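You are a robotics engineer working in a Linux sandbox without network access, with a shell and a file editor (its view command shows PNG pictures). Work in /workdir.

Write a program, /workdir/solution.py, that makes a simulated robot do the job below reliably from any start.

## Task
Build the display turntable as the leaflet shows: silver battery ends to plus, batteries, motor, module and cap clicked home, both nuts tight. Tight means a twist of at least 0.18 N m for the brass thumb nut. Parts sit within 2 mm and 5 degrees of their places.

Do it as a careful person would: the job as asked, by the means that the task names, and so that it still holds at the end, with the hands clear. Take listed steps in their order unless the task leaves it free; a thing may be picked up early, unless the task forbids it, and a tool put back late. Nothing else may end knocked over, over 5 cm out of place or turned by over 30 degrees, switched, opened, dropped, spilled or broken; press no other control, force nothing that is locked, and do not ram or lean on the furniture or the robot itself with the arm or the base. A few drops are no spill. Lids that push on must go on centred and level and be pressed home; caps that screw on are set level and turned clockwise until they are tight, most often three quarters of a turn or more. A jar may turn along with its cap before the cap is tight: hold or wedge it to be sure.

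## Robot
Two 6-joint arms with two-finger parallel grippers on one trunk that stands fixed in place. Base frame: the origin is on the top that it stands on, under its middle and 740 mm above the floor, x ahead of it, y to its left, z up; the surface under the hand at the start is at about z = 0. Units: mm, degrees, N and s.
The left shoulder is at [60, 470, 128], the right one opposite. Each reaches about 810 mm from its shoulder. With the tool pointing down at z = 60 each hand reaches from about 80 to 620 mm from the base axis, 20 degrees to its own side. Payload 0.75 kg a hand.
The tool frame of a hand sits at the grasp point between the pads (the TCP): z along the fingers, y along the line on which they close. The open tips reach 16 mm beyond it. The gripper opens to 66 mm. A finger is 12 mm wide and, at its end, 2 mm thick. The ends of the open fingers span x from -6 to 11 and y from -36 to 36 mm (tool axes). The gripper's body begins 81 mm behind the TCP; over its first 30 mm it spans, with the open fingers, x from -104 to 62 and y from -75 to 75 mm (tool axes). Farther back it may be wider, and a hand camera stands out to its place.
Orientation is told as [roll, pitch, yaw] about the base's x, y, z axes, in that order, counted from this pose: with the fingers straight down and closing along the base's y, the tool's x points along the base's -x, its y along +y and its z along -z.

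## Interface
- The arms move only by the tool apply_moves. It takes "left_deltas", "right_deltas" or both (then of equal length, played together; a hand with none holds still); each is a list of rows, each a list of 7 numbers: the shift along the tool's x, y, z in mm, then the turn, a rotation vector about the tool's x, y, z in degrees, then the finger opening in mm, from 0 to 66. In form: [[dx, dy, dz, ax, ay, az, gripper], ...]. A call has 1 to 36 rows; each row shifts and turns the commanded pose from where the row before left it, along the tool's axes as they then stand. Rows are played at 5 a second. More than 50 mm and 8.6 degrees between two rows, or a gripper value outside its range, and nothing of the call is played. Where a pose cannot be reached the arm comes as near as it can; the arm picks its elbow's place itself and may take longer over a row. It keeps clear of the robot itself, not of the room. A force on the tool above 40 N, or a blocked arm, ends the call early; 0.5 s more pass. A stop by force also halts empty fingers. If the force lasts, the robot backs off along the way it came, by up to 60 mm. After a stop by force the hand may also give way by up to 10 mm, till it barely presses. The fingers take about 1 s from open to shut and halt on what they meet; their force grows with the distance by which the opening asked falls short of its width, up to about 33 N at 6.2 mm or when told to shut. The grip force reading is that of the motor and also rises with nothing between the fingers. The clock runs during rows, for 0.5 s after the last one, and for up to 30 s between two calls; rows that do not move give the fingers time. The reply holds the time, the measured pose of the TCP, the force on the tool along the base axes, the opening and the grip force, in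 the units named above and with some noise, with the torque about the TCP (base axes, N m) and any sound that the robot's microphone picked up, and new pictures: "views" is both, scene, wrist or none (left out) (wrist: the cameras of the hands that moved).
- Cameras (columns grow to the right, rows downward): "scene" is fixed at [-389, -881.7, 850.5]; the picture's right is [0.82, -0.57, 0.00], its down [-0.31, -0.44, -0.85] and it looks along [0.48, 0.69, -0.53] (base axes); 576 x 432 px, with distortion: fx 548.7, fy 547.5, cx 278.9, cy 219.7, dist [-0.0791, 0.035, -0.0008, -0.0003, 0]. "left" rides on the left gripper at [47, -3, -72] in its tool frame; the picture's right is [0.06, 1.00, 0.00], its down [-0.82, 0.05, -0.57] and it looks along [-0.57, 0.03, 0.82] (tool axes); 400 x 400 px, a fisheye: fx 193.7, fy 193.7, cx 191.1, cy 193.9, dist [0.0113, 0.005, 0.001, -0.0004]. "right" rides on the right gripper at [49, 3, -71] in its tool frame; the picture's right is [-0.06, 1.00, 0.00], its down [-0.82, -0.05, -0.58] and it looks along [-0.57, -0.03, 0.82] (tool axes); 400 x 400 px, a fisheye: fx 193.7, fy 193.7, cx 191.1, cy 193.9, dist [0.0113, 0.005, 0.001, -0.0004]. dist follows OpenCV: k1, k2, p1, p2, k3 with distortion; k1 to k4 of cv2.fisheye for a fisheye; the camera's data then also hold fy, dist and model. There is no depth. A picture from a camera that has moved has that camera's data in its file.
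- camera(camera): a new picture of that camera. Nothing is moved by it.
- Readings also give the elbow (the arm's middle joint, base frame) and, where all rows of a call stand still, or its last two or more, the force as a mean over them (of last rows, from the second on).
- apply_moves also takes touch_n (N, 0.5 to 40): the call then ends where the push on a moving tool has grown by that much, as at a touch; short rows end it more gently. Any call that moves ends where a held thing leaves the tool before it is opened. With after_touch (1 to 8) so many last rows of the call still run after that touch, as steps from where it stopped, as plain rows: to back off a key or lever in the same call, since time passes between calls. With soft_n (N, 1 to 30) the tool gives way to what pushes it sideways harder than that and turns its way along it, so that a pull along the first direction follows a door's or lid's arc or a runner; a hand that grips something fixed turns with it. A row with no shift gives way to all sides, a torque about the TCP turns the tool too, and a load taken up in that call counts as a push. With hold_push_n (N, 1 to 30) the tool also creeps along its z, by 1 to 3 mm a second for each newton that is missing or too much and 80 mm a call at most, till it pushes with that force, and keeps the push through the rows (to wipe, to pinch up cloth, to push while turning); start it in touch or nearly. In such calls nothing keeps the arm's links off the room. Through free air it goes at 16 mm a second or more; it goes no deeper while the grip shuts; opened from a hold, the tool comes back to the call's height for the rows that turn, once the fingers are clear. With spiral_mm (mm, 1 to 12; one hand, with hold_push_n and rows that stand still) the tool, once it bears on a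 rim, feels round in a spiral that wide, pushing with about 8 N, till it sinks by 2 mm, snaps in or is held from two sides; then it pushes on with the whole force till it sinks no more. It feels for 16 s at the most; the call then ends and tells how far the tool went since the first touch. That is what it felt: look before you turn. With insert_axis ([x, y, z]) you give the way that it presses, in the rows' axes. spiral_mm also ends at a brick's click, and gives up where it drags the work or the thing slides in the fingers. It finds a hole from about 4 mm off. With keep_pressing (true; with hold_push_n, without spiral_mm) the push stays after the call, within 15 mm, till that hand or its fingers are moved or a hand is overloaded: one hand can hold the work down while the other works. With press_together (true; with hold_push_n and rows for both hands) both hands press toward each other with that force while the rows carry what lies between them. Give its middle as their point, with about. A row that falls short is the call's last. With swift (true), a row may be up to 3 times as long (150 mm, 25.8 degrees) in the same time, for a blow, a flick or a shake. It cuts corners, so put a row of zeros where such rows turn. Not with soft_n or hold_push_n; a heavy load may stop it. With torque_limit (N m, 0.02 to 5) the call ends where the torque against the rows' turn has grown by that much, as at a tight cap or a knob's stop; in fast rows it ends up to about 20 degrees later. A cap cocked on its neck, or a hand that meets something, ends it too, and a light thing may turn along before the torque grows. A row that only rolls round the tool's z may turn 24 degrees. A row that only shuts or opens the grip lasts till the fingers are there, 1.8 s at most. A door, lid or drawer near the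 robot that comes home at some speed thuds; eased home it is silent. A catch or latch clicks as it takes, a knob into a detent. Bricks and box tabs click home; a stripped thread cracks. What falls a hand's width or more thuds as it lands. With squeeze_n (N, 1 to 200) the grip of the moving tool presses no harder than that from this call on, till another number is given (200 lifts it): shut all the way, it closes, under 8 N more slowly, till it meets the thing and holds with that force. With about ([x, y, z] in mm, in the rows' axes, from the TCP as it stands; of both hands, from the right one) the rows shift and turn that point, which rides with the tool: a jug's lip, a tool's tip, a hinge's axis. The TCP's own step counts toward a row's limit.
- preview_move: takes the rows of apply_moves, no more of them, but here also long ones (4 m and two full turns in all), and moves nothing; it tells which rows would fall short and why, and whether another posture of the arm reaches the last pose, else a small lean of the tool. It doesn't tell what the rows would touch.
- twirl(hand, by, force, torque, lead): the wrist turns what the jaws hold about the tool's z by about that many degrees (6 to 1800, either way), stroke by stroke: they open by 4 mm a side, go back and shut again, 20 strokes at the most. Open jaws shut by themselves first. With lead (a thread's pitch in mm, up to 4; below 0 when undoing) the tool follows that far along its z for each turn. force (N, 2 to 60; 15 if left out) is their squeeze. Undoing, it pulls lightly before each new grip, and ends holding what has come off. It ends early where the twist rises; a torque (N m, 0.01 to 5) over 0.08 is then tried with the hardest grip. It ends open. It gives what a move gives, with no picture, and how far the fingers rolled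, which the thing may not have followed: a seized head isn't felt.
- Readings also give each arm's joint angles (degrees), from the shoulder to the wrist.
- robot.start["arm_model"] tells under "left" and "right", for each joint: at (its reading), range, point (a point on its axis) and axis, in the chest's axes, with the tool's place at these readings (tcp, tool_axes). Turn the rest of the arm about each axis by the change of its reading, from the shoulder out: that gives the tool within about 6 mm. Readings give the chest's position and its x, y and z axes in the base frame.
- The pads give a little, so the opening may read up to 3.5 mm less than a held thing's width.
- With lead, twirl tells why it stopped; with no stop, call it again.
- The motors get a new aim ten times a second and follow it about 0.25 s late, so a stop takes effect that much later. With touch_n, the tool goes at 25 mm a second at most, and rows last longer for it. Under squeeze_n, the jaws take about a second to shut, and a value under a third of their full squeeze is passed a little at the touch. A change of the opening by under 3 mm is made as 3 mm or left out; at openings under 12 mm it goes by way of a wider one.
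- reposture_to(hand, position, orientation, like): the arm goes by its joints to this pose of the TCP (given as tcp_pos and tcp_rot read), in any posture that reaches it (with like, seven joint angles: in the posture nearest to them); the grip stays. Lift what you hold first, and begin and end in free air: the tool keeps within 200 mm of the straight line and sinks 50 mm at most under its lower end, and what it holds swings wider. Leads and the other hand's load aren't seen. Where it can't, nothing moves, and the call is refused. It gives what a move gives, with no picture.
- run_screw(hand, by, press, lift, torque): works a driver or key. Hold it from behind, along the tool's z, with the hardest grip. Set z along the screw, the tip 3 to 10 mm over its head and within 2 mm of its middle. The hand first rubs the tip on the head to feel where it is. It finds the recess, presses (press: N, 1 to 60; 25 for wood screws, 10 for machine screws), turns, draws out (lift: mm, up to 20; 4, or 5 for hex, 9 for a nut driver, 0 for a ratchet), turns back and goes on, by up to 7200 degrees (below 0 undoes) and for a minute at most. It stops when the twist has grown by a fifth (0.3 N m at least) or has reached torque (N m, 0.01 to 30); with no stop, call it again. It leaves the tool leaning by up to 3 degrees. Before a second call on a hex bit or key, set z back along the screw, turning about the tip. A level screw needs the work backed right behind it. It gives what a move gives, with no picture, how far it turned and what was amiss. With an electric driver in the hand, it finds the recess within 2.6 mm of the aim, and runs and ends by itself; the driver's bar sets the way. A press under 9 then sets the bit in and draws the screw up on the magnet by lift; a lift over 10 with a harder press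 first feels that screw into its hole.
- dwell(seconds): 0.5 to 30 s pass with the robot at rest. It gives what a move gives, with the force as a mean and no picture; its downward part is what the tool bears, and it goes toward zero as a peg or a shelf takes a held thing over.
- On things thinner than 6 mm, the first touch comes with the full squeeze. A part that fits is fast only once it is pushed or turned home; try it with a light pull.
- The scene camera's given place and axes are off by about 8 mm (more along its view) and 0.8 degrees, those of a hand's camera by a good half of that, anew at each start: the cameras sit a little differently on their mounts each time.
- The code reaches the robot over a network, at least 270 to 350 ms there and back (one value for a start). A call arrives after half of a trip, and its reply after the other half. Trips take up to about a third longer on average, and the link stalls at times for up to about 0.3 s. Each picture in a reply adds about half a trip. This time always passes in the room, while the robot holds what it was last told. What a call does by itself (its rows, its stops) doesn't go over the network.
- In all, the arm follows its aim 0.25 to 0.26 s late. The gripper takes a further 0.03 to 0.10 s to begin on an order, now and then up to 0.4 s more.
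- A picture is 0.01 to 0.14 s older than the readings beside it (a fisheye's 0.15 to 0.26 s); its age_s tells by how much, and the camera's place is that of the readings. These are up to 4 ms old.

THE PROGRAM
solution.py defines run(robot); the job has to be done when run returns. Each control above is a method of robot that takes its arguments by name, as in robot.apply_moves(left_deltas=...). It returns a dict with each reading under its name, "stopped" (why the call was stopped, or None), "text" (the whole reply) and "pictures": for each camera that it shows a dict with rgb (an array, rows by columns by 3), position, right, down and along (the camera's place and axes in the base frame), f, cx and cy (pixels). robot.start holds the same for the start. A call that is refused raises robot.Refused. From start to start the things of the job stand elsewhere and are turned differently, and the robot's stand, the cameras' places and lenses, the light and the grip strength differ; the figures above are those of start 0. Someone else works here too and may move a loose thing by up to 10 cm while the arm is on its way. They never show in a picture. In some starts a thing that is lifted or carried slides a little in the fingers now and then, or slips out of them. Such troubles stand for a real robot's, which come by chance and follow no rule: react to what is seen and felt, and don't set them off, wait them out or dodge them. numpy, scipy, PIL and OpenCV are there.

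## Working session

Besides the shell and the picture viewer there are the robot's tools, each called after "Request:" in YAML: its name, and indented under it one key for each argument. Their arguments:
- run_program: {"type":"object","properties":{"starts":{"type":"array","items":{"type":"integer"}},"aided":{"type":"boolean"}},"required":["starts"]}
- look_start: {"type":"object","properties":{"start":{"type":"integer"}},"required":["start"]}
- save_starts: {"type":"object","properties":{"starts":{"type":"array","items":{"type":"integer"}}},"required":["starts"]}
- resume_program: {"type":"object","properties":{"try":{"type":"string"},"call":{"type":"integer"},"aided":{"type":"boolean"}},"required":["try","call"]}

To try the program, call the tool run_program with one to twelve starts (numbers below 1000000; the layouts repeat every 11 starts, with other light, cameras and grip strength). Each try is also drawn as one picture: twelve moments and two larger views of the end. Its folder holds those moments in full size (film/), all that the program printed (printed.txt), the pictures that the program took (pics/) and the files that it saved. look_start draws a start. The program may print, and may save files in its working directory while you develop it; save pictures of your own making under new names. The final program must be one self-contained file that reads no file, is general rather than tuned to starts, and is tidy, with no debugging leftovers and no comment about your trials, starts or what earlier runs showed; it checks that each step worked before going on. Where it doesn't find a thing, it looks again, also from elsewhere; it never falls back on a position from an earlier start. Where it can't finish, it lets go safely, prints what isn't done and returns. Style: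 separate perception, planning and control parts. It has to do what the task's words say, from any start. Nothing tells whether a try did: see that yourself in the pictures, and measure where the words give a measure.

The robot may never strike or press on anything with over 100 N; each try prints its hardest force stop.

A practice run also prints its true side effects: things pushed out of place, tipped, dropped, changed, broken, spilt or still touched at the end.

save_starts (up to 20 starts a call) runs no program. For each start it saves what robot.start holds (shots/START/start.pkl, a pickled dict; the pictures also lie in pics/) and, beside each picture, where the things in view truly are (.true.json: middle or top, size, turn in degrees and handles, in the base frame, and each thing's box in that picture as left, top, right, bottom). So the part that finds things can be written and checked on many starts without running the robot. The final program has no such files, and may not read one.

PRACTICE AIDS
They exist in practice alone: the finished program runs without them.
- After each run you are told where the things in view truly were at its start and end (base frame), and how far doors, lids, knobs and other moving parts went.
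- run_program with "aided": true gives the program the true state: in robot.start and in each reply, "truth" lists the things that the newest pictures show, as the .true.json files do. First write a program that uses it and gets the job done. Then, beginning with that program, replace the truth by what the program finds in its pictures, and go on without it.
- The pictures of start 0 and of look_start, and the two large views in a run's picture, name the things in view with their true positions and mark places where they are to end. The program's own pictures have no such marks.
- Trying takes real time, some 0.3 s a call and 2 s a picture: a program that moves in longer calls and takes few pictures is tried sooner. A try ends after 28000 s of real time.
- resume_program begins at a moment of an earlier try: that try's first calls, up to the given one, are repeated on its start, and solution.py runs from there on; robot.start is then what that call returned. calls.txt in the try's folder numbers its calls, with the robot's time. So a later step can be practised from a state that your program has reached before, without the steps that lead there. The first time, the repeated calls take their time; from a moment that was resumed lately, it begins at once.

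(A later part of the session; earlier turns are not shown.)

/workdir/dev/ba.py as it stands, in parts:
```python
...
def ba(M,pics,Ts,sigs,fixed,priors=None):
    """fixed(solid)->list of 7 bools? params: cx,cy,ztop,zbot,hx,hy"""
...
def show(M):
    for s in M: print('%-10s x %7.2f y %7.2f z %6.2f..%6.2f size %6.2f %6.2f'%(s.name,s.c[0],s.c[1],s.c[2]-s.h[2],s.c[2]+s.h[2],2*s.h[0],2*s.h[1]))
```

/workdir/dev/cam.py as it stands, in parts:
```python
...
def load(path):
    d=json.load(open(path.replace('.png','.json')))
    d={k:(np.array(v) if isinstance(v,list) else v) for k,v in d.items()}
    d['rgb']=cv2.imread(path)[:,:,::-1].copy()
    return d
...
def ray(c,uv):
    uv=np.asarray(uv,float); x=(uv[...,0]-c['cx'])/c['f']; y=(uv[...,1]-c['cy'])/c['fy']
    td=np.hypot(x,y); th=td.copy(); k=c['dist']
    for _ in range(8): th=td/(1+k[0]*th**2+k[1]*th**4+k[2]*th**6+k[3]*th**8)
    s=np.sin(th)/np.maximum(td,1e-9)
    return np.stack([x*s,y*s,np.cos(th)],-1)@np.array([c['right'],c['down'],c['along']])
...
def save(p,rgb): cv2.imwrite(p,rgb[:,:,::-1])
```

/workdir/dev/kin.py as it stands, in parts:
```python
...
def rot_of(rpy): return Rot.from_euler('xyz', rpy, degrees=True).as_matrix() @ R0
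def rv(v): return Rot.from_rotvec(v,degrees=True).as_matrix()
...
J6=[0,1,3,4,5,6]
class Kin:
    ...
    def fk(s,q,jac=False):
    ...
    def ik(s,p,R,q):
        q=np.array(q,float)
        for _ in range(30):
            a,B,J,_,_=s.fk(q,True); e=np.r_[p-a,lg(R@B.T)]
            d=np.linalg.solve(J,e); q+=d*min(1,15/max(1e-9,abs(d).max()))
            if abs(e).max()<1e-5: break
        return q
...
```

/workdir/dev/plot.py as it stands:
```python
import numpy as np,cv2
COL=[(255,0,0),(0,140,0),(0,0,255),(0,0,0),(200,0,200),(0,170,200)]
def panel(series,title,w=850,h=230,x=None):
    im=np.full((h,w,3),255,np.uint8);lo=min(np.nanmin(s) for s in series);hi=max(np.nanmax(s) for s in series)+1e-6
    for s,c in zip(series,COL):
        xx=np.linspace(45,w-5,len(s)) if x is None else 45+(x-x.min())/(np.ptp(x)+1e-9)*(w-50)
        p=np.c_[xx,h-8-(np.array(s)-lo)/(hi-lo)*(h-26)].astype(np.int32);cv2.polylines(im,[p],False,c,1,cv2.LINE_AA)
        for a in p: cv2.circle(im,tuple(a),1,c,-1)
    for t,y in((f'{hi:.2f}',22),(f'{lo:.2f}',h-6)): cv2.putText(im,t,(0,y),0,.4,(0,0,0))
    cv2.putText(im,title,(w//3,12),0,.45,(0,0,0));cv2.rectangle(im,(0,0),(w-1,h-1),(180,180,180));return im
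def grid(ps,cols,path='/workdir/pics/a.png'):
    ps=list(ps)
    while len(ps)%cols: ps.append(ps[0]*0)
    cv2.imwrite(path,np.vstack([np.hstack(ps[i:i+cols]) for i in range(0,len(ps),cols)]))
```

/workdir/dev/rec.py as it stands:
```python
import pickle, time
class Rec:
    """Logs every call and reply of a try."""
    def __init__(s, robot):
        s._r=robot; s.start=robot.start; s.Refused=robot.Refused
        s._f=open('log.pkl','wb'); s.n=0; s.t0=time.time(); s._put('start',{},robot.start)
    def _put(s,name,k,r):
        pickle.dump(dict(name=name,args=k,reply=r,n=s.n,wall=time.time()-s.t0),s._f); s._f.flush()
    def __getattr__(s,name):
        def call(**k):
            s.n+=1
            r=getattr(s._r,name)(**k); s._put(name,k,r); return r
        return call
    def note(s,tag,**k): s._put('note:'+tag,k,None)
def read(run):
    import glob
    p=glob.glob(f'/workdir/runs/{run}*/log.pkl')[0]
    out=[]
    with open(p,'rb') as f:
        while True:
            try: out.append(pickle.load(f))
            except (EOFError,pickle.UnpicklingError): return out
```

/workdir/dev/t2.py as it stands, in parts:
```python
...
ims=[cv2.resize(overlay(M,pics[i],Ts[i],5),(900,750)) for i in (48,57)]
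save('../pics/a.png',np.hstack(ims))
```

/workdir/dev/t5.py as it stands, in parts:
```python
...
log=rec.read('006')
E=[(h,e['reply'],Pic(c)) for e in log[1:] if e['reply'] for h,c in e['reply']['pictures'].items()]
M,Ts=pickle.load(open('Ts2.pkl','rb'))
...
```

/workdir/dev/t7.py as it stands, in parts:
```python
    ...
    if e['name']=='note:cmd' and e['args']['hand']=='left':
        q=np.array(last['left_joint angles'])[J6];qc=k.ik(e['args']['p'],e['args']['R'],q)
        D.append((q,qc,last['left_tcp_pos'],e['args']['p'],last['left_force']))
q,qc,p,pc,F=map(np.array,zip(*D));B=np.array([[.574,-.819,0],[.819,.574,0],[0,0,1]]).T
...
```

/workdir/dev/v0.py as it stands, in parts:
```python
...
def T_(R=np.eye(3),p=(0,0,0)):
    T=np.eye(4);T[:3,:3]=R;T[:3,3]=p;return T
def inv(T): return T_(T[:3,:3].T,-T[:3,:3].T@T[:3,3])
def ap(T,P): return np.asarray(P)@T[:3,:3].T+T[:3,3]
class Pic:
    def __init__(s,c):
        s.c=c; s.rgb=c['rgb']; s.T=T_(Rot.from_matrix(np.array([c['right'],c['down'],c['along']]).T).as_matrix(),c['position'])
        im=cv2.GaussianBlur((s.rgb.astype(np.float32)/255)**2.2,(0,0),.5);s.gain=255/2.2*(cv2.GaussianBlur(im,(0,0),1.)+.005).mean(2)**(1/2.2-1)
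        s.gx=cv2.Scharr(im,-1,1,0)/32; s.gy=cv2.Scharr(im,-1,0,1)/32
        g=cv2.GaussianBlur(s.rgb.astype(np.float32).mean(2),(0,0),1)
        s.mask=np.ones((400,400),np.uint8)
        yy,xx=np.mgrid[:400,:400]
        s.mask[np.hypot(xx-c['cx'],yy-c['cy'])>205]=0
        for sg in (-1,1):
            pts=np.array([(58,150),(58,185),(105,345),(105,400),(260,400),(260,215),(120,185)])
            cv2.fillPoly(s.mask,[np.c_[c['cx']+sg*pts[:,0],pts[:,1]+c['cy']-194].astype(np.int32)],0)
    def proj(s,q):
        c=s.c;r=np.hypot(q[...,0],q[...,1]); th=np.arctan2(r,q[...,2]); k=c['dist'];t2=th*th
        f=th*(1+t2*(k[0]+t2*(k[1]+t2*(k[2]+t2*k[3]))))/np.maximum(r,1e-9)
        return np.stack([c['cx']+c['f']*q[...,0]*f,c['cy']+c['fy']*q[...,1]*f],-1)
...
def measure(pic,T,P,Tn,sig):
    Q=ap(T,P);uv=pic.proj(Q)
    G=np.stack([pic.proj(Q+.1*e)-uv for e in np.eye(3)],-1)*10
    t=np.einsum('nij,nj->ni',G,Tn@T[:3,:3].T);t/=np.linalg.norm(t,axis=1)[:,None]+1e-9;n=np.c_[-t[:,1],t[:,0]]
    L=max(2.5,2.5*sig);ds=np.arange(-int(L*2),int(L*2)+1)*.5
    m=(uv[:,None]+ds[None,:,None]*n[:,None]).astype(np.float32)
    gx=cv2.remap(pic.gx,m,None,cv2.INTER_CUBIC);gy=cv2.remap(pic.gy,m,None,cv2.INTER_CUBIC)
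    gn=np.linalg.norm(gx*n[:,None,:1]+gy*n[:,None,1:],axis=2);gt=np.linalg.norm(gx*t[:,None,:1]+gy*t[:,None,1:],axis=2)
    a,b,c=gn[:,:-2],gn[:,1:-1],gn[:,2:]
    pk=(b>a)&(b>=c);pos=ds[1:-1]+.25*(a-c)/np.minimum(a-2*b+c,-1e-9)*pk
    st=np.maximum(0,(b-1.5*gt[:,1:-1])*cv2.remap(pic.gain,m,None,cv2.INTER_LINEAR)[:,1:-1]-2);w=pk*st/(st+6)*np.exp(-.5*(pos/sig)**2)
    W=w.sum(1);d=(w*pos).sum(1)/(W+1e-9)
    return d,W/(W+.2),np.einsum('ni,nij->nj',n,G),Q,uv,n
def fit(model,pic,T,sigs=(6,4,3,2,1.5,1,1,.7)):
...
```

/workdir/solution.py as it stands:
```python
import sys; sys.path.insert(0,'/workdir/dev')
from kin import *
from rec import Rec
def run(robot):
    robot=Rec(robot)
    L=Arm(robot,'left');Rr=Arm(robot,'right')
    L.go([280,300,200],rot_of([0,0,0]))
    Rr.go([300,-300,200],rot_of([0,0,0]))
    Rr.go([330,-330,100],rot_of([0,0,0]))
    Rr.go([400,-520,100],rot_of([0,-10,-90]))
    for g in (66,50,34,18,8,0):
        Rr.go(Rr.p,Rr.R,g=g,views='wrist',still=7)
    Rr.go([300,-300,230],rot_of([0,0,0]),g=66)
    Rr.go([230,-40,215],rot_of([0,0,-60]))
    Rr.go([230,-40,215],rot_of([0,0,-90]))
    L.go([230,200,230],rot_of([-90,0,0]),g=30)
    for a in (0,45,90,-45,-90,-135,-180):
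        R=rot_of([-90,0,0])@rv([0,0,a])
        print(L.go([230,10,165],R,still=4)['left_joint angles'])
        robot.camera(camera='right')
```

View /workdir/pics/a.png

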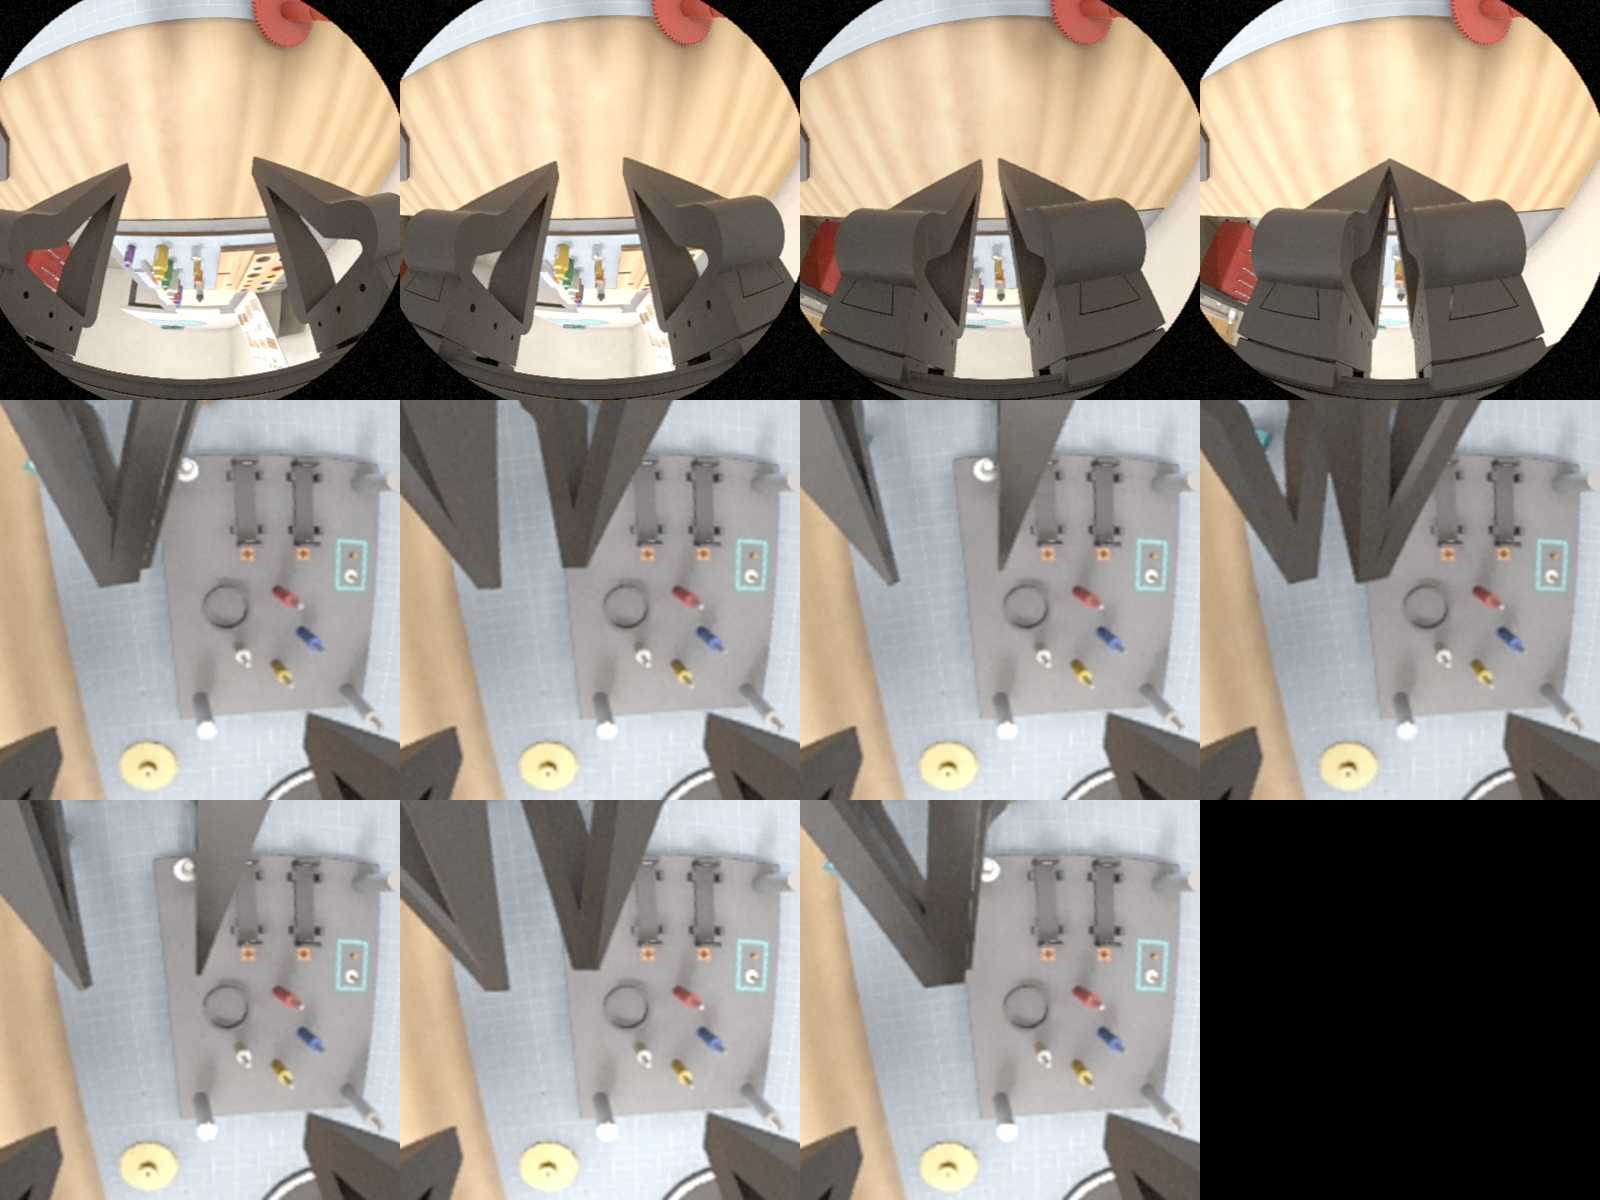

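```bash
cd /workdir/dev; cat > t8.py <<'EOF'
from ba import *
from kin import Kin,rot_of,J6
from scipy.optimize import least_squares
from cam import save
log=rec.read('008');kl=Kin(log[0]['reply'],'left');kr=Kin(log[0]['reply'],'right')
own=[];side=[]
for e in log[1:]:
    r=e['reply']
    if not r: continue
    if 'left_tcp_pos' in r: last=r
    for c in r['pictures'].values():
        p=Pic(c);p.mask[:]=1
        Tr=T_(rot_of(last['right_tcp_rot']),last['right_tcp_pos'])
        if e['name']!='camera': own.append((p,inv(p.T)@Tr,r['right_gripper_width']))
        else:
            ql=kl.ik(np.array(last['left_tcp_pos']),rot_of(last['left_tcp_rot']),np.array(last['left_joint angles'])[J6])
            a,B=kl.fk(ql+[-.03,.08,-.45,.7,-.19,-2.75]);TL=inv(T_(rv([0,0,-.37]),[313.94,-41.04,4.61]))@T_(B,a)
            qr=kr.ik(Tr[:3,3],Tr[:3,:3],np.array(last['right_joint angles'])[J6])
            a,B=kr.fk(qr+[.18,.14,.36,-2.46,1.96,2.18]);C=inv(T_(rv([0,0,-.61]),[313-3.48,-44.84,2.05]))@T_(B,a)@inv(Tr)@p.T@T_(rv([.21,-.11,.02]),[1.02,.49,-3.44])
            side.append((p,inv(C)@TL,30.))
mt=np.mean([o[1] for o in own],0)@np.eye(4);mt=inv(T_(rv([.21,-.11,.02]),[1.02,.49,-3.44]))@mt
own=[(p,mt,g) for p,_,g in own]
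# finger: tip x0,x1,yin,yout ; at z=-10: x0,x1,yin,yout
def corners(x,g,sg):
    out=[]
    for z,(a,b,c,d) in ((16,x[:4]),(-10,x[4:8])):
        out.append([(a,sg*(g/2+c),z),(b,sg*(g/2+c),z),(b,sg*(g/2+d),z),(a,sg*(g/2+d),z)])
    return np.array(out)
def edges(x,g,T):
    P=[];Tn=[];key=[]
    for sg in(1,-1):
        c=corners(x,g,sg);uv=ap(T,c.reshape(8,3));hull=cv2.convexHull((uv[:,:2]/uv[:,2:]).astype(np.float32),returnPoints=False).ravel()
        for a,b in zip(hull,np.roll(hull,1)):
            if a>3 and b>3: continue
            key.append((sg,a,b))
    return key
def pts(x,g,key):
    P=[];Tn=[]
    for sg,a,b in key:
        c=corners(x,g,sg).reshape(8,3);L=np.linalg.norm(c[a]-c[b]);t=np.linspace(.1,.9,16 if (a>3)!=(b>3) else 6 if abs(c[a,0]-c[b,0])>5 else 0)
        P+=[c[a]+(c[b]-c[a])*t[:,None]];Tn+=[np.tile((c[b]-c[a])/L,(len(t),1))]
    return np.vstack(P),np.vstack(Tn)
x=np.r_[-6,6,0,2,-6.5,14,1,12,np.zeros(12+3*7)]
def pose(x,i,T): 
    y=x[8:14] if i<6 else x[14:20]+np.r_[x[20+3*(i-6):23+3*(i-6)],0,0,0]
    return T@T_(rv(y[3:]),y[:3])
V=own+side
for sig in(5,4,3,2,2,1.5,1,1,1):
    obs=[]
    for i,(p,T,g) in enumerate(V):
        TT=pose(x,i,T);key=edges(x,g,TT);P,Tn=pts(x,g,key);d,w,_,Q,uv,n=measure(p,TT,P,Tn,sig);obs.append((key,uv+d[:,None]*n,n,w))
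    def res(y):
        out=[]
        for i,((p,T,g),(key,uv,n,w)) in enumerate(zip(V,obs)):
            out.append(((p.proj(ap(pose(y,i,T),pts(y,g,key)[0]))-uv)*n).sum(1)*np.sqrt(w))
        return np.r_[np.concatenate(out),(y[0]+y[1])*30,y[8:11]*.01,y[11:14]*2,y[14:20]*.01,y[20:]*.5]
    s=least_squares(res,x);x=s.x
print(x[:8],x[8:14],x[14:20],x[20:],np.sqrt(np.mean(s.fun**2)))
ims=[]
for i in(0,3,6,8):
    p,T,g=V[i];TT=pose(x,i,T);uv=p.proj(ap(TT,pts(x,g,edges(x,g,TT))[0]))
    im=cv2.resize((255*(p.rgb/255)**.6).astype(np.uint8),None,fx=4,fy=4,interpolation=cv2.INTER_CUBIC)
    for a in uv: cv2.circle(im,tuple(((a+.5)*4-.5).round().astype(int)),1,(255,0,255),-1)
    ims.append(im[560:960,360:1160] if i<6 else im[50:450,360:1160])
save('../pics/a.png',np.vstack([np.hstack(ims[:2]),np.hstack(ims[2:])]))
from cam import ray
def pt(uvs,gs,sg):
    A=np.zeros((3,3));b=np.zeros(3);C=inv(pose(x,0,mt))
    for uv,g in zip(uvs,gs):
        c=dict(own[0][0].c);c['right'],c['down'],c['along']=C[:3,:3].T;d=ray(c,uv);M=np.eye(3)-np.outer(d,d);A+=M;b+=M@(C[:3,3]-[0,sg*g/2,0])
    return np.linalg.solve(A,b)
print('bump inner',pt([(369,194),(295,197),(241,200)],[66,34,8],1),'bump outer',pt([(365,196),(308,200)],[34,0],1),'inner base',pt([(297,322),(251,332),(217,336)],[66,34,8],1))
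EOF
python3 t8.py
```

```text
[ -5.18   5.18  -0.12   1.51 -15.13  10.24   2.88  13.09] [ 3.34  0.92 -0.42  0.03  0.02  0.34] [ 3.72  0.28  0.24  0.01 -0.17 -0.31] [ 0.22 -0.57  0.16 -1.7  -1.54 -0.06 -1.37 -0.28 -0.23 -0.22 -0.17 -0.    0.8  -1.07  0.05  1.38  0.67  0.05  0.89  2.97  0.04] 0.3174434285534943
bump inner [ 27.3    4.96 -50.14] bump outer [ 24.84  24.49 -48.  ] inner base [-23.01   3.39 -57.86]
```

View /workdir/pics/a.png

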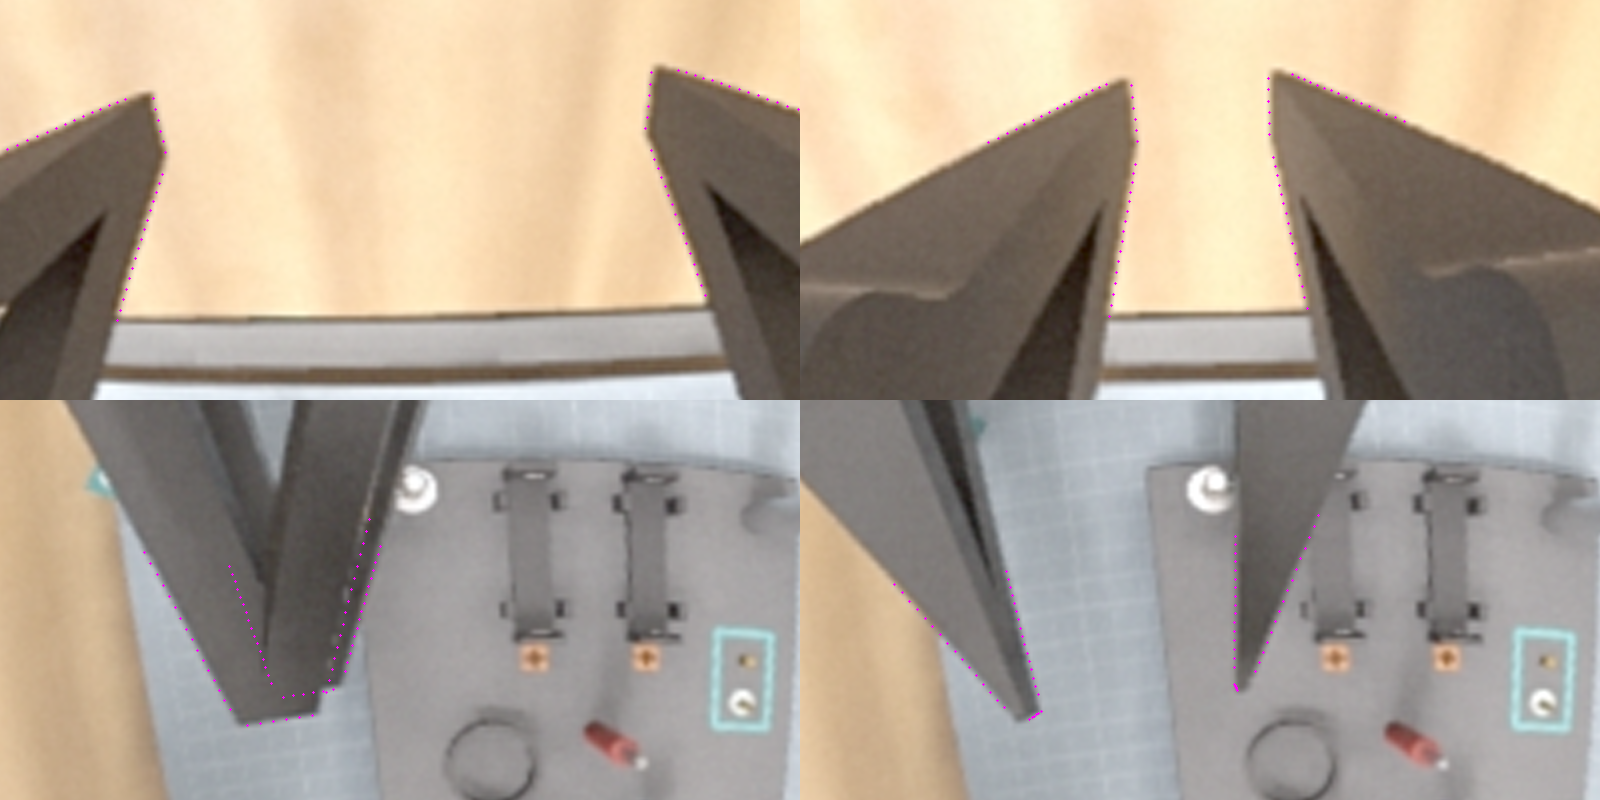

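```bash
cd /workdir/dev; sed -e 's/(-10,x\[4:8\])/(-24,x[4:8])/' -e 's/x=np.r_\[-6,6,0,2,-6.5,14,1,12,np.zeros(12+3\*7)\]/x=np.r_[-5.2,5.2,0,1.5,-19,13,3.5,19,3.3,.9,-.4,0,0,0,3.7,np.zeros(5+3*7)]/' -e 's/16 if (a>3)/24 if (a>3)/' t8.py > t9.py; python3 t9.py
```

```text
[ -5.07   5.07  -0.14   1.48 -20.16  12.71   4.16  19.45] [ 3.5   0.88 -0.46 -0.11 -0.16  0.27] [ 3.73 -0.19  0.23 -0.01  0.04  0.11] [ 0.14 -0.37  0.13 -1.53 -0.87  0.06 -2.    0.32 -0.41  0.75 -1.03 -0.18  0.98 -0.61  0.06  1.24  0.95  0.18  0.43  1.61  0.16] 0.3039863862742172
bump inner [ 26.9    5.18 -50.09] bump outer [ 24.43  24.74 -47.9 ] inner base [-23.42   3.55 -57.69]
```

View /workdir/pics/a.png

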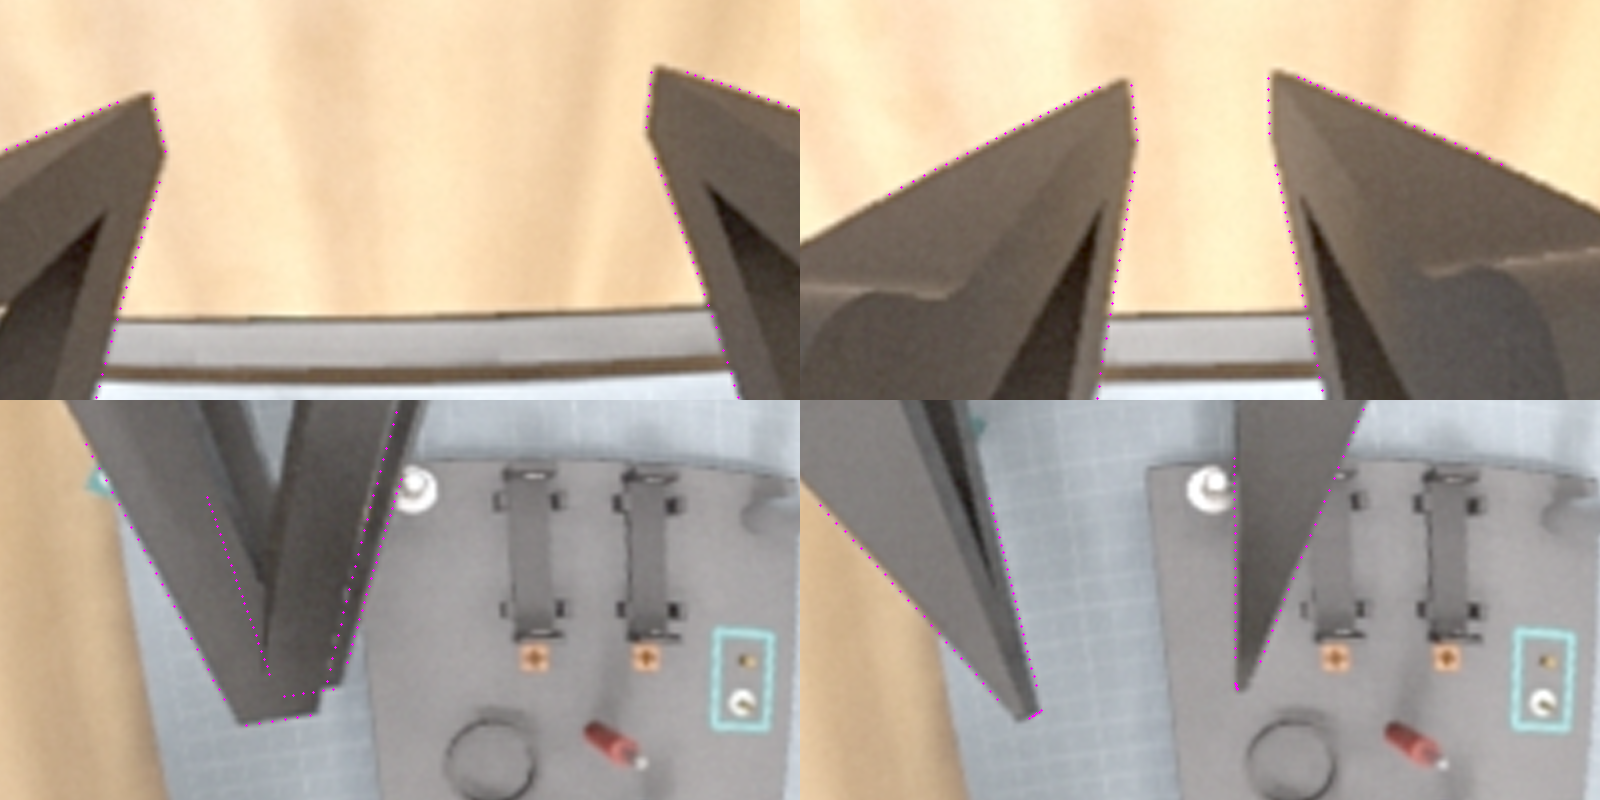

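```bash
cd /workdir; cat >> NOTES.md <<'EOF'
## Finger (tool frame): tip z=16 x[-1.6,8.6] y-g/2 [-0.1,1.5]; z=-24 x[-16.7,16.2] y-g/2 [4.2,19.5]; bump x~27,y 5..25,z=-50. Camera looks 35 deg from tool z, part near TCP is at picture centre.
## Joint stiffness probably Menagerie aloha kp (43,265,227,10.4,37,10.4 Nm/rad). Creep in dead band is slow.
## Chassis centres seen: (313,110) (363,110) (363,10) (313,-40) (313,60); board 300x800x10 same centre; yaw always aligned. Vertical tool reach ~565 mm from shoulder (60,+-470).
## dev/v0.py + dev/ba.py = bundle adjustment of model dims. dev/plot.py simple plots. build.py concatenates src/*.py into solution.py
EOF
cat > src/10_geometry.py <<'EOF'
# =====================================================================================
# Geometry (mm, degrees; a pose is a 4 x 4 matrix)
# =====================================================================================

X, Y, Z = np.eye(3)
RAD = np.pi / 180
POINTING_DOWN = np.diag([-1.0, 1.0, -1.0])


def unit(v):
    v = np.asarray(v, float)
    return v / (np.linalg.norm(v, axis=-1, keepdims=True) + 1e-12)


def length(v):
    return float(np.linalg.norm(v))


def wrap(angle, period=360.0):
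    return (angle + period / 2) % period - period / 2


def turn(vector):
    """Rotation matrix of a rotation vector."""
    return cv2.Rodrigues(np.asarray(vector, float) * RAD)[0]


def turn_of(matrix):
    """Rotation vector of a rotation matrix."""
    return Rotation.from_matrix(matrix).as_rotvec(degrees=True)


def turn_between(a, b):
    """The smallest rotation that takes direction a to direction b."""
    axis = np.cross(a, b)
    if length(axis) < 1e-9:
        axis = np.cross(a, X if abs(unit(a)[0]) < 0.9 else Y)
    return turn(unit(axis) * angle_between(a, b))


def angle_between(a, b):
    return float(np.arctan2(length(np.cross(a, b)), np.dot(a, b)) / RAD)


def heading(v):
    return float(np.arctan2(v[1], v[0]) / RAD)


def pose(rotation=np.eye(3), position=(0, 0, 0)):
    matrix = np.eye(4)
    matrix[:3, :3], matrix[:3, 3] = rotation, position
    return matrix


def shift(x, y, z):
    return pose(position=(x, y, z))


def spin(angle):
    return pose(turn(Z * angle))


def moved(frame, vector):
    return pose(frame[:3, :3], frame[:3, 3] + vector)


def inverse(frame):
    return pose(frame[:3, :3].T, -frame[:3, :3].T @ frame[:3, 3])


def carry(frame, points):
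    return np.asarray(points, float) @ frame[:3, :3].T + frame[:3, 3]


def nudge(step):
    """Pose of a six-vector: a shift, then a rotation vector."""
    return pose(turn(step[3:]), step[:3])


def gap(a, b):
    """The six-vector that leads from pose a to pose b, in a's axes."""
    relative = inverse(a) @ b
    return np.r_[relative[:3, 3], turn_of(relative[:3, :3])]


def tilt_of(frame):
    return angle_between(frame[:3, 2], Z)


def circle(count):
    angles = np.arange(count) * 2 * np.pi / count
    return np.c_[np.cos(angles), np.sin(angles), np.zeros(count)]


class Solid:
    """An upright rod, a box or a ball.

    `edges` names the edges that show well in pictures: t(op), s(ide), b(ottom); with o only
    those that lie on the outline. A solid without height is a mark on a face.
    """

    def __init__(self, kind, x, y, low, high, size, edges, paint):
        self.kind, self.edges, self.paint = kind, edges, paint
        self.centre = np.array([x, y, (low + high) / 2], float)
        self.half = np.array([size[0] / 2, size[1] / 2, max((high - low) / 2, 0.01)])
        self.is_mark = high == low

    def rims(self, spacing):
        """Points on the sharp edges: rows of (point, tangent, one face normal, the other)."""
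        rows = []
        if self.kind == "rod":
            out = circle(int(np.clip(2 * np.pi * self.half[0] / spacing, 12, 90)))
            for letter, up in (("t", Z), ("b", -Z)):
                if letter in self.edges:
                    rows += [(self.centre + self.half * (n + up), np.cross(Z, n), up, n)
                             for n in out]
        elif self.kind == "box":
            for along, across, up in ((X, Y, Z), (Y, X, Z), (Z, X, Y)):
                reach = self.half @ along
                count = int(np.clip(2 * reach / spacing, 2, 45))
                places = np.linspace(-1, 1, count) * max(reach - 1.2, reach / 2)
                for a, b in itertools.product((1, -1), repeat=2):
                    if ("s" if along is Z else "t" if b > 0 else "b") in self.edges:
                        start = self.centre + self.half * (a * across + b * up)
                        rows += [(start + s * along, along, b * up, a * across) for s in places]
        return np.array(rows).reshape(-1, 4, 3)

    def flanks(self, eye, spacing):
        """Points where the rounded surface turns away from the eye, in the same form."""
        to_eye, radius = eye - self.centre, self.half[0]
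        if self.kind == "ball":
            sine = min(radius / length(to_eye), 0.99)
            ring = circle(32) @ turn_between(Z, to_eye).T
            out = ring * np.sqrt(1 - sine ** 2) + unit(to_eye) * sine
            return np.stack([self.centre + radius * out, np.cross(unit(to_eye), ring), out, out], 1)
        distance = length(to_eye[:2])
        if self.kind != "rod" or "s" not in self.edges or distance < 1.5 * radius:
            return np.zeros((0, 4, 3))
        count = max(2, int(2 * self.half[2] / spacing))
        heights = np.linspace(-1, 1, count)[:, None] * (self.half[2] - 0.8) * Z
        angles = heading(to_eye) * RAD + np.array([1, -1]) * np.arccos(radius / distance)
        out = np.repeat(np.c_[np.cos(angles), np.sin(angles), [0, 0]], count, axis=0)
        points = self.centre + radius * out + np.tile(heights, (2, 1))
        return np.stack([points, np.broadcast_to(Z, out.shape), out, out], 1)


def rod(diameter, low, high, at=(0, 0), edges="tsb", paint=None):
    return Solid("rod", *at, low, high, (diameter, diameter), edges, paint)


def box(size, low, high, at=(0, 0), edges="tsb", paint=None):
    return Solid("box", *at, low, high, size, edges, paint)


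class Shape:
    """A rigid set of solids."""

    def __init__(self, solids, spacing=1.5):
        self.solids, self.spacing = solids, spacing
        rims = [solid.rims(spacing) for solid in solids]
        self.rims = np.concatenate(rims)
        self.rim_owner = np.repeat(np.arange(len(solids)), [len(r) for r in rims])
        self.is_mark = np.array([s.is_mark for s in solids])
        self.outline_only = np.array(["o" in s.edges for s in solids])
        self.bodies = np.flatnonzero(~self.is_mark)
        self.centres = np.array([s.centre for s in solids])[self.bodies, None]
        self.halves = np.array([s.half for s in solids])[self.bodies, None]
        self.round_axes = np.array([[s.kind != "box", s.kind != "box", s.kind == "ball"]
                                    for s in solids])[self.bodies, None]

    def contour(self, eye):
        """Edge points seen from the eye: points, tangents, outward directions, solids."""
        front = np.einsum("nfk,nk->nf", self.rims[:, 2:], eye - self.rims[:, 0]) > 0
        seen = np.where(self.outline_only[self.rim_owner], front[:, 0] ^ front[:, 1],
                        front[:, 0] | (front[:, 1] & ~self.is_mark[self.rim_owner]))
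        flanks = [solid.flanks(eye, self.spacing) for solid in self.solids]
        rows = np.concatenate([self.rims[seen]] + flanks)
        owner = np.r_[self.rim_owner[seen],
                      np.repeat(np.arange(len(flanks)), [len(f) for f in flanks])]
        entry = self.entries(eye, rows[:, 0], 0.3)
        entry[self.bodies[:, None] == owner] = np.inf
        free = entry.min(0) > 1 - 2.0 / np.linalg.norm(rows[:, 0] - eye, axis=1)
        rows, owner = rows[free], owner[free]
        outward = rows[:, 3] + rows[:, 2] * ~self.is_mark[owner, None]
        return rows[:, 0], rows[:, 1], outward, owner

    def entries(self, eye, points, margin=0.0):
        """For each body, the share of the way from the eye to each point where it is met."""
        half = self.halves + margin
        start, way = (eye - self.centres) / half, (points - eye) / half
        way = np.where(abs(way) < 1e-9, 1e-9, way)
        one, other = (-1 - start) / way, (1 - start) / way
        enter, leave = np.minimum(one, other).max(-1), np.maximum(one, other).min(-1)
        start, way = start * self.round_axes, way * self.round_axes
        a, b = (way * way).sum(-1) + 1e-12, (way * start).sum(-1)
        root = np.sqrt(np.maximum(b * b - a * ((start * start).sum(-1) - 1), 0))
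        enter, leave = np.maximum(enter, (-b - root) / a), np.minimum(leave, (root - b) / a)
        return np.where((leave > enter) & (leave > 0), enter, np.inf)

    def hides(self, eye, points, margin):
        entry = self.entries(eye, points, margin).min(0)
        return entry < 1 - 2.0 * margin / np.linalg.norm(points - eye, axis=1)

    def distance(self, points):
        """Signed distance of each point from the shape."""
        offset = abs(points - self.centres)
        radial = np.linalg.norm(offset * self.round_axes, axis=-1, keepdims=True)
        excess = np.where(self.round_axes, [0, -1e3, -1e3] + radial, offset) - self.halves
        outside = np.linalg.norm(np.maximum(excess, 0), axis=-1)
        return (outside + np.minimum(excess.max(-1), 0)).min(0)


class Fingers:
    """The two wedge-shaped fingers, in the tool's frame."""

    # Cross-sections: z, least and greatest x, and inner and outer y beyond half the opening.
    SECTIONS = np.array([[16.0, -1.6, 8.6, -0.1, 1.5],
                         [-24.0, -16.7, 16.2, 4.2, 19.5],
                         [-48.0, -23.0, 29.0, 3.5, 27.0],
                         [-70.0, -24.0, 29.0, 3.0, 29.0]])
    TIP_Z, TIP_X = 16.0, 3.5

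    def __init__(self, opening):
        self.opening = opening

    def section(self, z):
        table = self.SECTIONS[::-1]
        low_x, high_x, inner, outer = (np.interp(z, table[:, 0], table[:, k]) for k in range(1, 5))
        return low_x, high_x, inner + self.opening / 2, outer + self.opening / 2

    def hides(self, eye, points, margin):
        z = np.r_[np.arange(16.0 + margin / 2, -24, -1.5), np.arange(-24.0, -70, -1.5)][:, None]
        low_x, high_x, inner, outer = self.section(z)
        way = points - eye
        share = (z - eye[2]) / np.where(abs(way[:, 2]) < 1e-6, 1e-6, way[:, 2])
        x, y = eye[0] + share * way[:, 0], abs(eye[1] + share * way[:, 1])
        grow = margin * np.clip(share, 0.4, 1)
        inside = (x > low_x - grow) & (x < high_x + grow) & (y > inner - grow) & (y < outer + grow)
        return (inside & (share > 0) & (share < 1)).any(0)

    def contour(self, eye):
        """The outline of the fingers' ends, in the form that Shape.contour gives."""
        rows = []
        for side in (1, -1):
            corners = np.array([(x, side * y, z) for z in self.SECTIONS[:2, 0]
                                for x in self.section(z)[:2] for y in self.section(z)[2:]])
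            seen = corners - eye
            hull = cv2.convexHull(np.float32(seen[:, :2] / seen[:, 2:]), returnPoints=False).ravel()
            for a, b in zip(hull, np.roll(hull, 1)):
                edge = corners[b] - corners[a]
                if min(a, b) < 4 and length(edge) > 5:
                    shares = np.linspace(0.1, 0.9 if length(edge) < 20 else 0.8, 14)
                    points = corners[a] + (shares if a < 4 else 1 - shares)[:, None] * edge
                    rows += [(p, unit(edge), p - corners.mean(0)) for p in points]
        rows = np.array(rows)
        return rows[:, 0], rows[:, 1], rows[:, 2], np.zeros(len(rows), int)

    def surface(self):
        """Points on the fingers, for clearance checks."""
        points = []
        for z in np.r_[np.arange(16.0, -10, -4), np.arange(-12.0, -71, -6)]:
            low_x, high_x, inner, outer = self.section(z)
            points += [(x, side * y, z) for side in (1, -1) for y in (inner, outer)
                       for x in np.linspace(low_x, high_x, 3 if z > 0 else 6)]
        return np.array(points)
EOF
cat > src/20_kit.py <<'EOF'
# =====================================================================================
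# The kit: its parts, and their places as the leaflet shows them
# =====================================================================================

BOARD_TOP = 10.0
BOARD_SIZE = np.array([300.0, 800.0])
DECK = 16.0
POST_TOP = 64.5
SHAFTS = {"white": (-27.9, -39.5, 35.7), "yellow": (-0.9, -53.7, 40.4),
          "blue": (17.75, -29.6, 45.6), "red": (0.0, 0.0, 50.6)}


def chassis_shape():
    solids = [box((148.7, 188.3), 10, 14.3, edges="tsbo"),
              box((23.0, 36.4), 16.4, 16.4, (53.0, 19.5), "t"),
              rod(8.9, 16.4, 16.4, (53.1, 11.4), "t")]
    for x in (17.6, -19.7):
        solids += [box((8.6, 8.6), 16.8, 16.8, (x, 26.0), "t"),
                   box((22, 60), DECK, 30, (x, 61), "")]
    for x, y, top in SHAFTS.values():
        solids += [rod(8.6, DECK, top, (x, y)), rod(3, top, top + 15, (x, y), "")]
    for x, y in itertools.product((57, -57), (76.8, -76.8)):
        solids.append(rod(11.5, DECK, POST_TOP, (x, y), "ts"))
        if x * y < 0:
            solids.append(rod(6, POST_TOP, 83, (x, y), ""))
    return Shape(solids, spacing=2.5)


CHASSIS = chassis_shape()
EOF
cat > src/30_perception.py <<'EOF'
# =====================================================================================
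# Perception
# =====================================================================================


def camera_pose(shot):
    axes = np.array([shot["right"], shot["down"], shot["along"]], float).T
    return pose(Rotation.from_matrix(axes).as_matrix(), shot["position"])


class Picture:
    """A picture of a hand's fisheye camera, with where the hand was."""

    def __init__(self, shot, joints, opening, calibration):
        self.rgb = np.asarray(shot["rgb"])
        self.focal = np.array([shot["f"], shot.get("fy", shot["f"])])
        self.middle = np.array([shot["cx"], shot["cy"]])
        self.bend = np.r_[np.asarray(shot["dist"], float)[3::-1], 1.0]
        self.joints, self.fingers = joints, Fingers(opening)
        self.locate(calibration)

    def locate(self, calibration):
        self.hand = calibration.hand(self.joints)
        self.camera = self.hand @ calibration.mount
        self.eye = self.camera[:3, 3]

    def pixels(self, points):
        """Pixels of points that are given in the camera's frame."""
        radius = np.hypot(points[..., 0], points[..., 1])
        angle = np.arctan2(radius, points[..., 2])
        scale = angle * np.polyval(self.bend, angle ** 2) / np.maximum(radius, 1e-9)
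        return self.middle + self.focal * points[..., :2] * scale[..., None]

    def project(self, points):
        return self.pixels(carry(inverse(self.camera), points))

    def rays(self, pixels):
        flat = (np.asarray(pixels, float) - self.middle) / self.focal
        bent = angle = np.linalg.norm(flat, axis=-1, keepdims=True)
        for _ in range(5):
            angle = bent / np.polyval(self.bend, angle ** 2)
        rays = np.concatenate([unit(flat) * np.sin(angle), np.cos(angle)], -1)
        return rays @ self.camera[:3, :3].T

    def at_height(self, pixels, height):
        rays = self.rays(pixels)
        return self.eye + rays * (height - self.eye[2]) / np.minimum(rays[..., 2:], -1e-3)

    def in_frame(self, pixels):
        size = np.array(self.rgb.shape[1::-1])
        inside = ((pixels > 3) & (pixels < size - 4)).all(-1) & (pixels[..., 1] < 0.85 * size[1])
        return inside & (np.linalg.norm(pixels - self.middle, axis=-1) < 200)

    @cached_property
    def light(self):
        """The picture in linear light, in which the lens blurs."""
        return cv2.GaussianBlur((self.rgb.astype(np.float32) / 255) ** 2.2, (0, 0), 0.5)

    @cached_property
    def slopes(self):
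        """Gradients of the light, and the gain that turns them into grey levels."""
        level = cv2.GaussianBlur(self.light, (0, 0), 1.0).mean(2) + 0.005
        return (cv2.Scharr(self.light, -1, 1, 0) / 32, cv2.Scharr(self.light, -1, 0, 1) / 32,
                255 / 2.2 * level ** (1 / 2.2 - 1))

    def edges_near(self, pixels, normals, reach):
        """For each pixel, how far along its normal an edge lies, and how sure that is."""
        steps = np.arange(-int(5 * max(reach, 1)), int(5 * max(reach, 1)) + 1) * 0.5
        line = np.float32(pixels[:, None] + steps[:, None] * normals[:, None])
        dx, dy, gain = (cv2.remap(layer, line, None, cv2.INTER_CUBIC) for layer in self.slopes)
        nx, ny = np.float32(normals[:, None, :1]), np.float32(normals[:, None, 1:])
        across = np.linalg.norm(dx * nx + dy * ny, axis=2)
        along = np.linalg.norm(dy * nx - dx * ny, axis=2)
        before, here, after = across[:, :-2], across[:, 1:-1], across[:, 2:]
        peak = (here > before) & (here >= after)
        place = steps[1:-1] + peak * 0.25 * (before - after) / np.minimum(
            before - 2 * here + after, -1e-9)
        strength = np.maximum(((across - 1.5 * along) * gain)[:, 1:-1] - 2, 0)
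        weight = peak * strength / (strength + 6) * np.exp(-0.5 * (place / reach) ** 2)
        total = weight.sum(1)
        return (weight * place).sum(1) / (total + 1e-9), total / (total + 0.2)


@dataclass
class Fit:
    """A shape's pose as found in pictures."""
    pose: np.ndarray
    score: float
    information: np.ndarray
    points: int


def visible_contour(shape, frame, picture, hiders):
    """The edge points of a shape at that pose which the picture can show."""
    contour = shape.contour(carry(inverse(frame), picture.eye))
    points = carry(frame, contour[0])
    seen = picture.in_frame(picture.project(points))
    if not isinstance(shape, Fingers):
        for hider, place in [(picture.fingers, picture.hand), *hiders]:
            back = inverse(place)
            seen[seen] = ~hider.hides(carry(back, picture.eye), carry(back, points[seen]), 1.2)
    return [column[seen] for column in contour]


def edge_equations(contour, frame, picture, reach):
    """Offsets of the picture's edges from the contour, their weights and their Jacobian."""
    points, tangents = contour[:2]
    to_camera = inverse(picture.camera) @ frame
    local = carry(to_camera, points)
    pixels = picture.pixels(local)
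    slopes = np.stack([picture.pixels(local + 0.1 * axis) - pixels
                       for axis in to_camera[:3, :3].T], -1) * 10
    along = unit(np.einsum("nij,nj->ni", slopes, tangents))
    normals = np.c_[-along[:, 1], along[:, 0]]
    offsets, weights = picture.edges_near(pixels, normals, reach)
    pull = np.einsum("ni,nij->nj", normals, slopes)
    return offsets, weights, np.c_[pull, np.cross(points, pull) * RAD]


def fit_shape(shape, guess, pictures, spread, reaches=(3, 2, 1.4, 1, 0.8), hiders=(), start=None):
    """Moves a shape from a guess onto the edges in the pictures.

    `spread` is how far the guess may be off, along and about its own axes.
    """
    frame = guess if start is None else start
    prior = np.diag(1 / np.square(spread, dtype=float))
    information, found = np.zeros((6, 6)), np.zeros(0)
    for reach in reaches:
        contours = [(visible_contour(shape, frame, p, hiders), p) for p in pictures]
        contours = [(contour, p) for contour, p in contours if len(contour[0]) > 5]
        if not contours:
            return Fit(frame, 0.0, np.zeros((6, 6)), 0)
        for _ in range(2):
            offsets, found, jacobian = map(np.concatenate, zip(
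                *(edge_equations(contour, frame, p, reach) for contour, p in contours)))
            weighted = jacobian.T * found / max(reach, 1) ** 2
            information = weighted @ jacobian
            back = np.kron(np.eye(2), frame[:3, :3].T @ guess[:3, :3])
            step = np.linalg.solve(information + back @ prior @ back.T,
                                   weighted @ offsets - back @ prior @ gap(guess, frame))
            frame = frame @ nudge(step)
    return Fit(frame, float(found.mean()), information, len(found))


def ground_view(picture, centre, size, height, scale):
    """The picture as seen from above on a level plane; rows run along x, columns along y."""
    axes = [centre[k] + (np.arange(int(size[k] / scale)) + 0.5) * scale - size[k] / 2
            for k in range(2)]
    points = np.stack([*np.meshgrid(*axes, indexing="ij"),
                       np.full((len(axes[0]), len(axes[1])), float(height))], -1)
    pixels = np.float32(picture.project(points))
    return cv2.remap(picture.rgb, pixels, None, cv2.INTER_LINEAR), pixels, points


def finger_mask(picture):
    """True where the picture shows the scene and not the fingers or the lens's rim."""
    grid = np.stack(np.meshgrid(np.arange(1, 400, 4), np.arange(1, 400, 4)), -1) + 0.5
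    far = picture.eye + 500 * picture.rays(grid.reshape(-1, 2))
    back = inverse(picture.hand)
    hidden = picture.fingers.hides(carry(back, picture.eye), carry(back, far), 4.0)
    clear = picture.in_frame(grid) & ~hidden.reshape(grid.shape[:2])
    return cv2.resize(np.uint8(clear), picture.rgb.shape[1::-1], interpolation=cv2.INTER_NEAREST)


def chassis_guesses(picture):
    """Rough poses of the chassis: a dark deck in a pale surround, with a teal socket."""
    scale = 2.5
    rgb, pixels, points = ground_view(picture, (350, 20), (560, 760), DECK, scale)
    clear = cv2.remap(finger_mask(picture), pixels, None, cv2.INTER_NEAREST) > 0
    if clear.sum() < 2000:
        return []
    tone = np.log(rgb.astype(np.float32) + 8)
    bright = tone.mean(2)
    dark = np.clip((np.percentile(bright[clear], 70) - 0.22 - bright) / 0.15, -1, 1) * clear
    teal = tone[..., 1] - tone[..., 0]
    teal = cv2.GaussianBlur(np.clip((teal - cv2.medianBlur(np.uint8(np.clip(
        teal * 100 + 128, 0, 255)), 15) / np.float32(100) + 1.28) / 0.15, 0, 1) * clear, (0, 0), 3)
    grid = np.stack(np.meshgrid(*[(np.arange(121) - 60) * scale] * 2, indexing="ij"), -1)
    guesses = []
    for yaw in range(0, 360, 8):
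        local = grid @ turn(Z * yaw)[:2, :2]
        beyond = (abs(local) - (75, 95)).max(-1)
        deck = np.float32((beyond < 0) & (beyond > -35)) - ((beyond > 0) & (beyond < 25))
        socket = np.float32((abs(local - (53, 19.5)) < (12, 18)).all(-1))
        score = (cv2.filter2D(np.float32(dark), -1, deck / abs(deck).sum())
                 + 2 * cv2.filter2D(np.float32(teal), -1, socket / socket.sum()))
        best = np.unravel_index(score.argmax(), score.shape)
        guesses.append((score[best], shift(*points[best][:2], 0) @ spin(yaw)))
    return [guess for _, guess in sorted(guesses, key=lambda item: -item[0])[:4]]


def search_chassis(picture, guesses):
    """The best fit of the chassis from rough guesses, or None."""
    fits = []
    for guess in guesses:
        for step in ((0, 0), (8, 0), (-8, 0), (0, 8), (0, -8)):
            fits.append(fit_shape(CHASSIS, guess @ shift(*step, 0), [picture], (30, 30, 10, 4, 4, 8),
                                  (7, 5, 4, 3, 2, 1.4, 1, 0.8)))
            if fits[-1].score > 0.62 and fits[-1].points > 250:
                return fits[-1]
    best = max(fits, key=lambda fit: fit.score * (fit.points > 250), default=None)
    return best if best and best.score > 0.5 and best.points > 250 else None


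class Calibration:
    """What an arm's readings are off by, learnt from pictures of the chassis and the fingers.

    The unknowns are the six joints' zeros, the camera's seat, and the chassis's x, y and yaw.
    """

    SPREAD = np.array([0.3, 0.4, 0.6, 3, 3, 3, 4, 4, 4, 0.4, 0.4, 0.4, 1e3, 1e3, 1e2])

    def __init__(self, chain, mount):
        self.chain, self.given_mount = chain, mount
        self.chassis_views, self.finger_views = [], []
        self.adopt(np.zeros(15))

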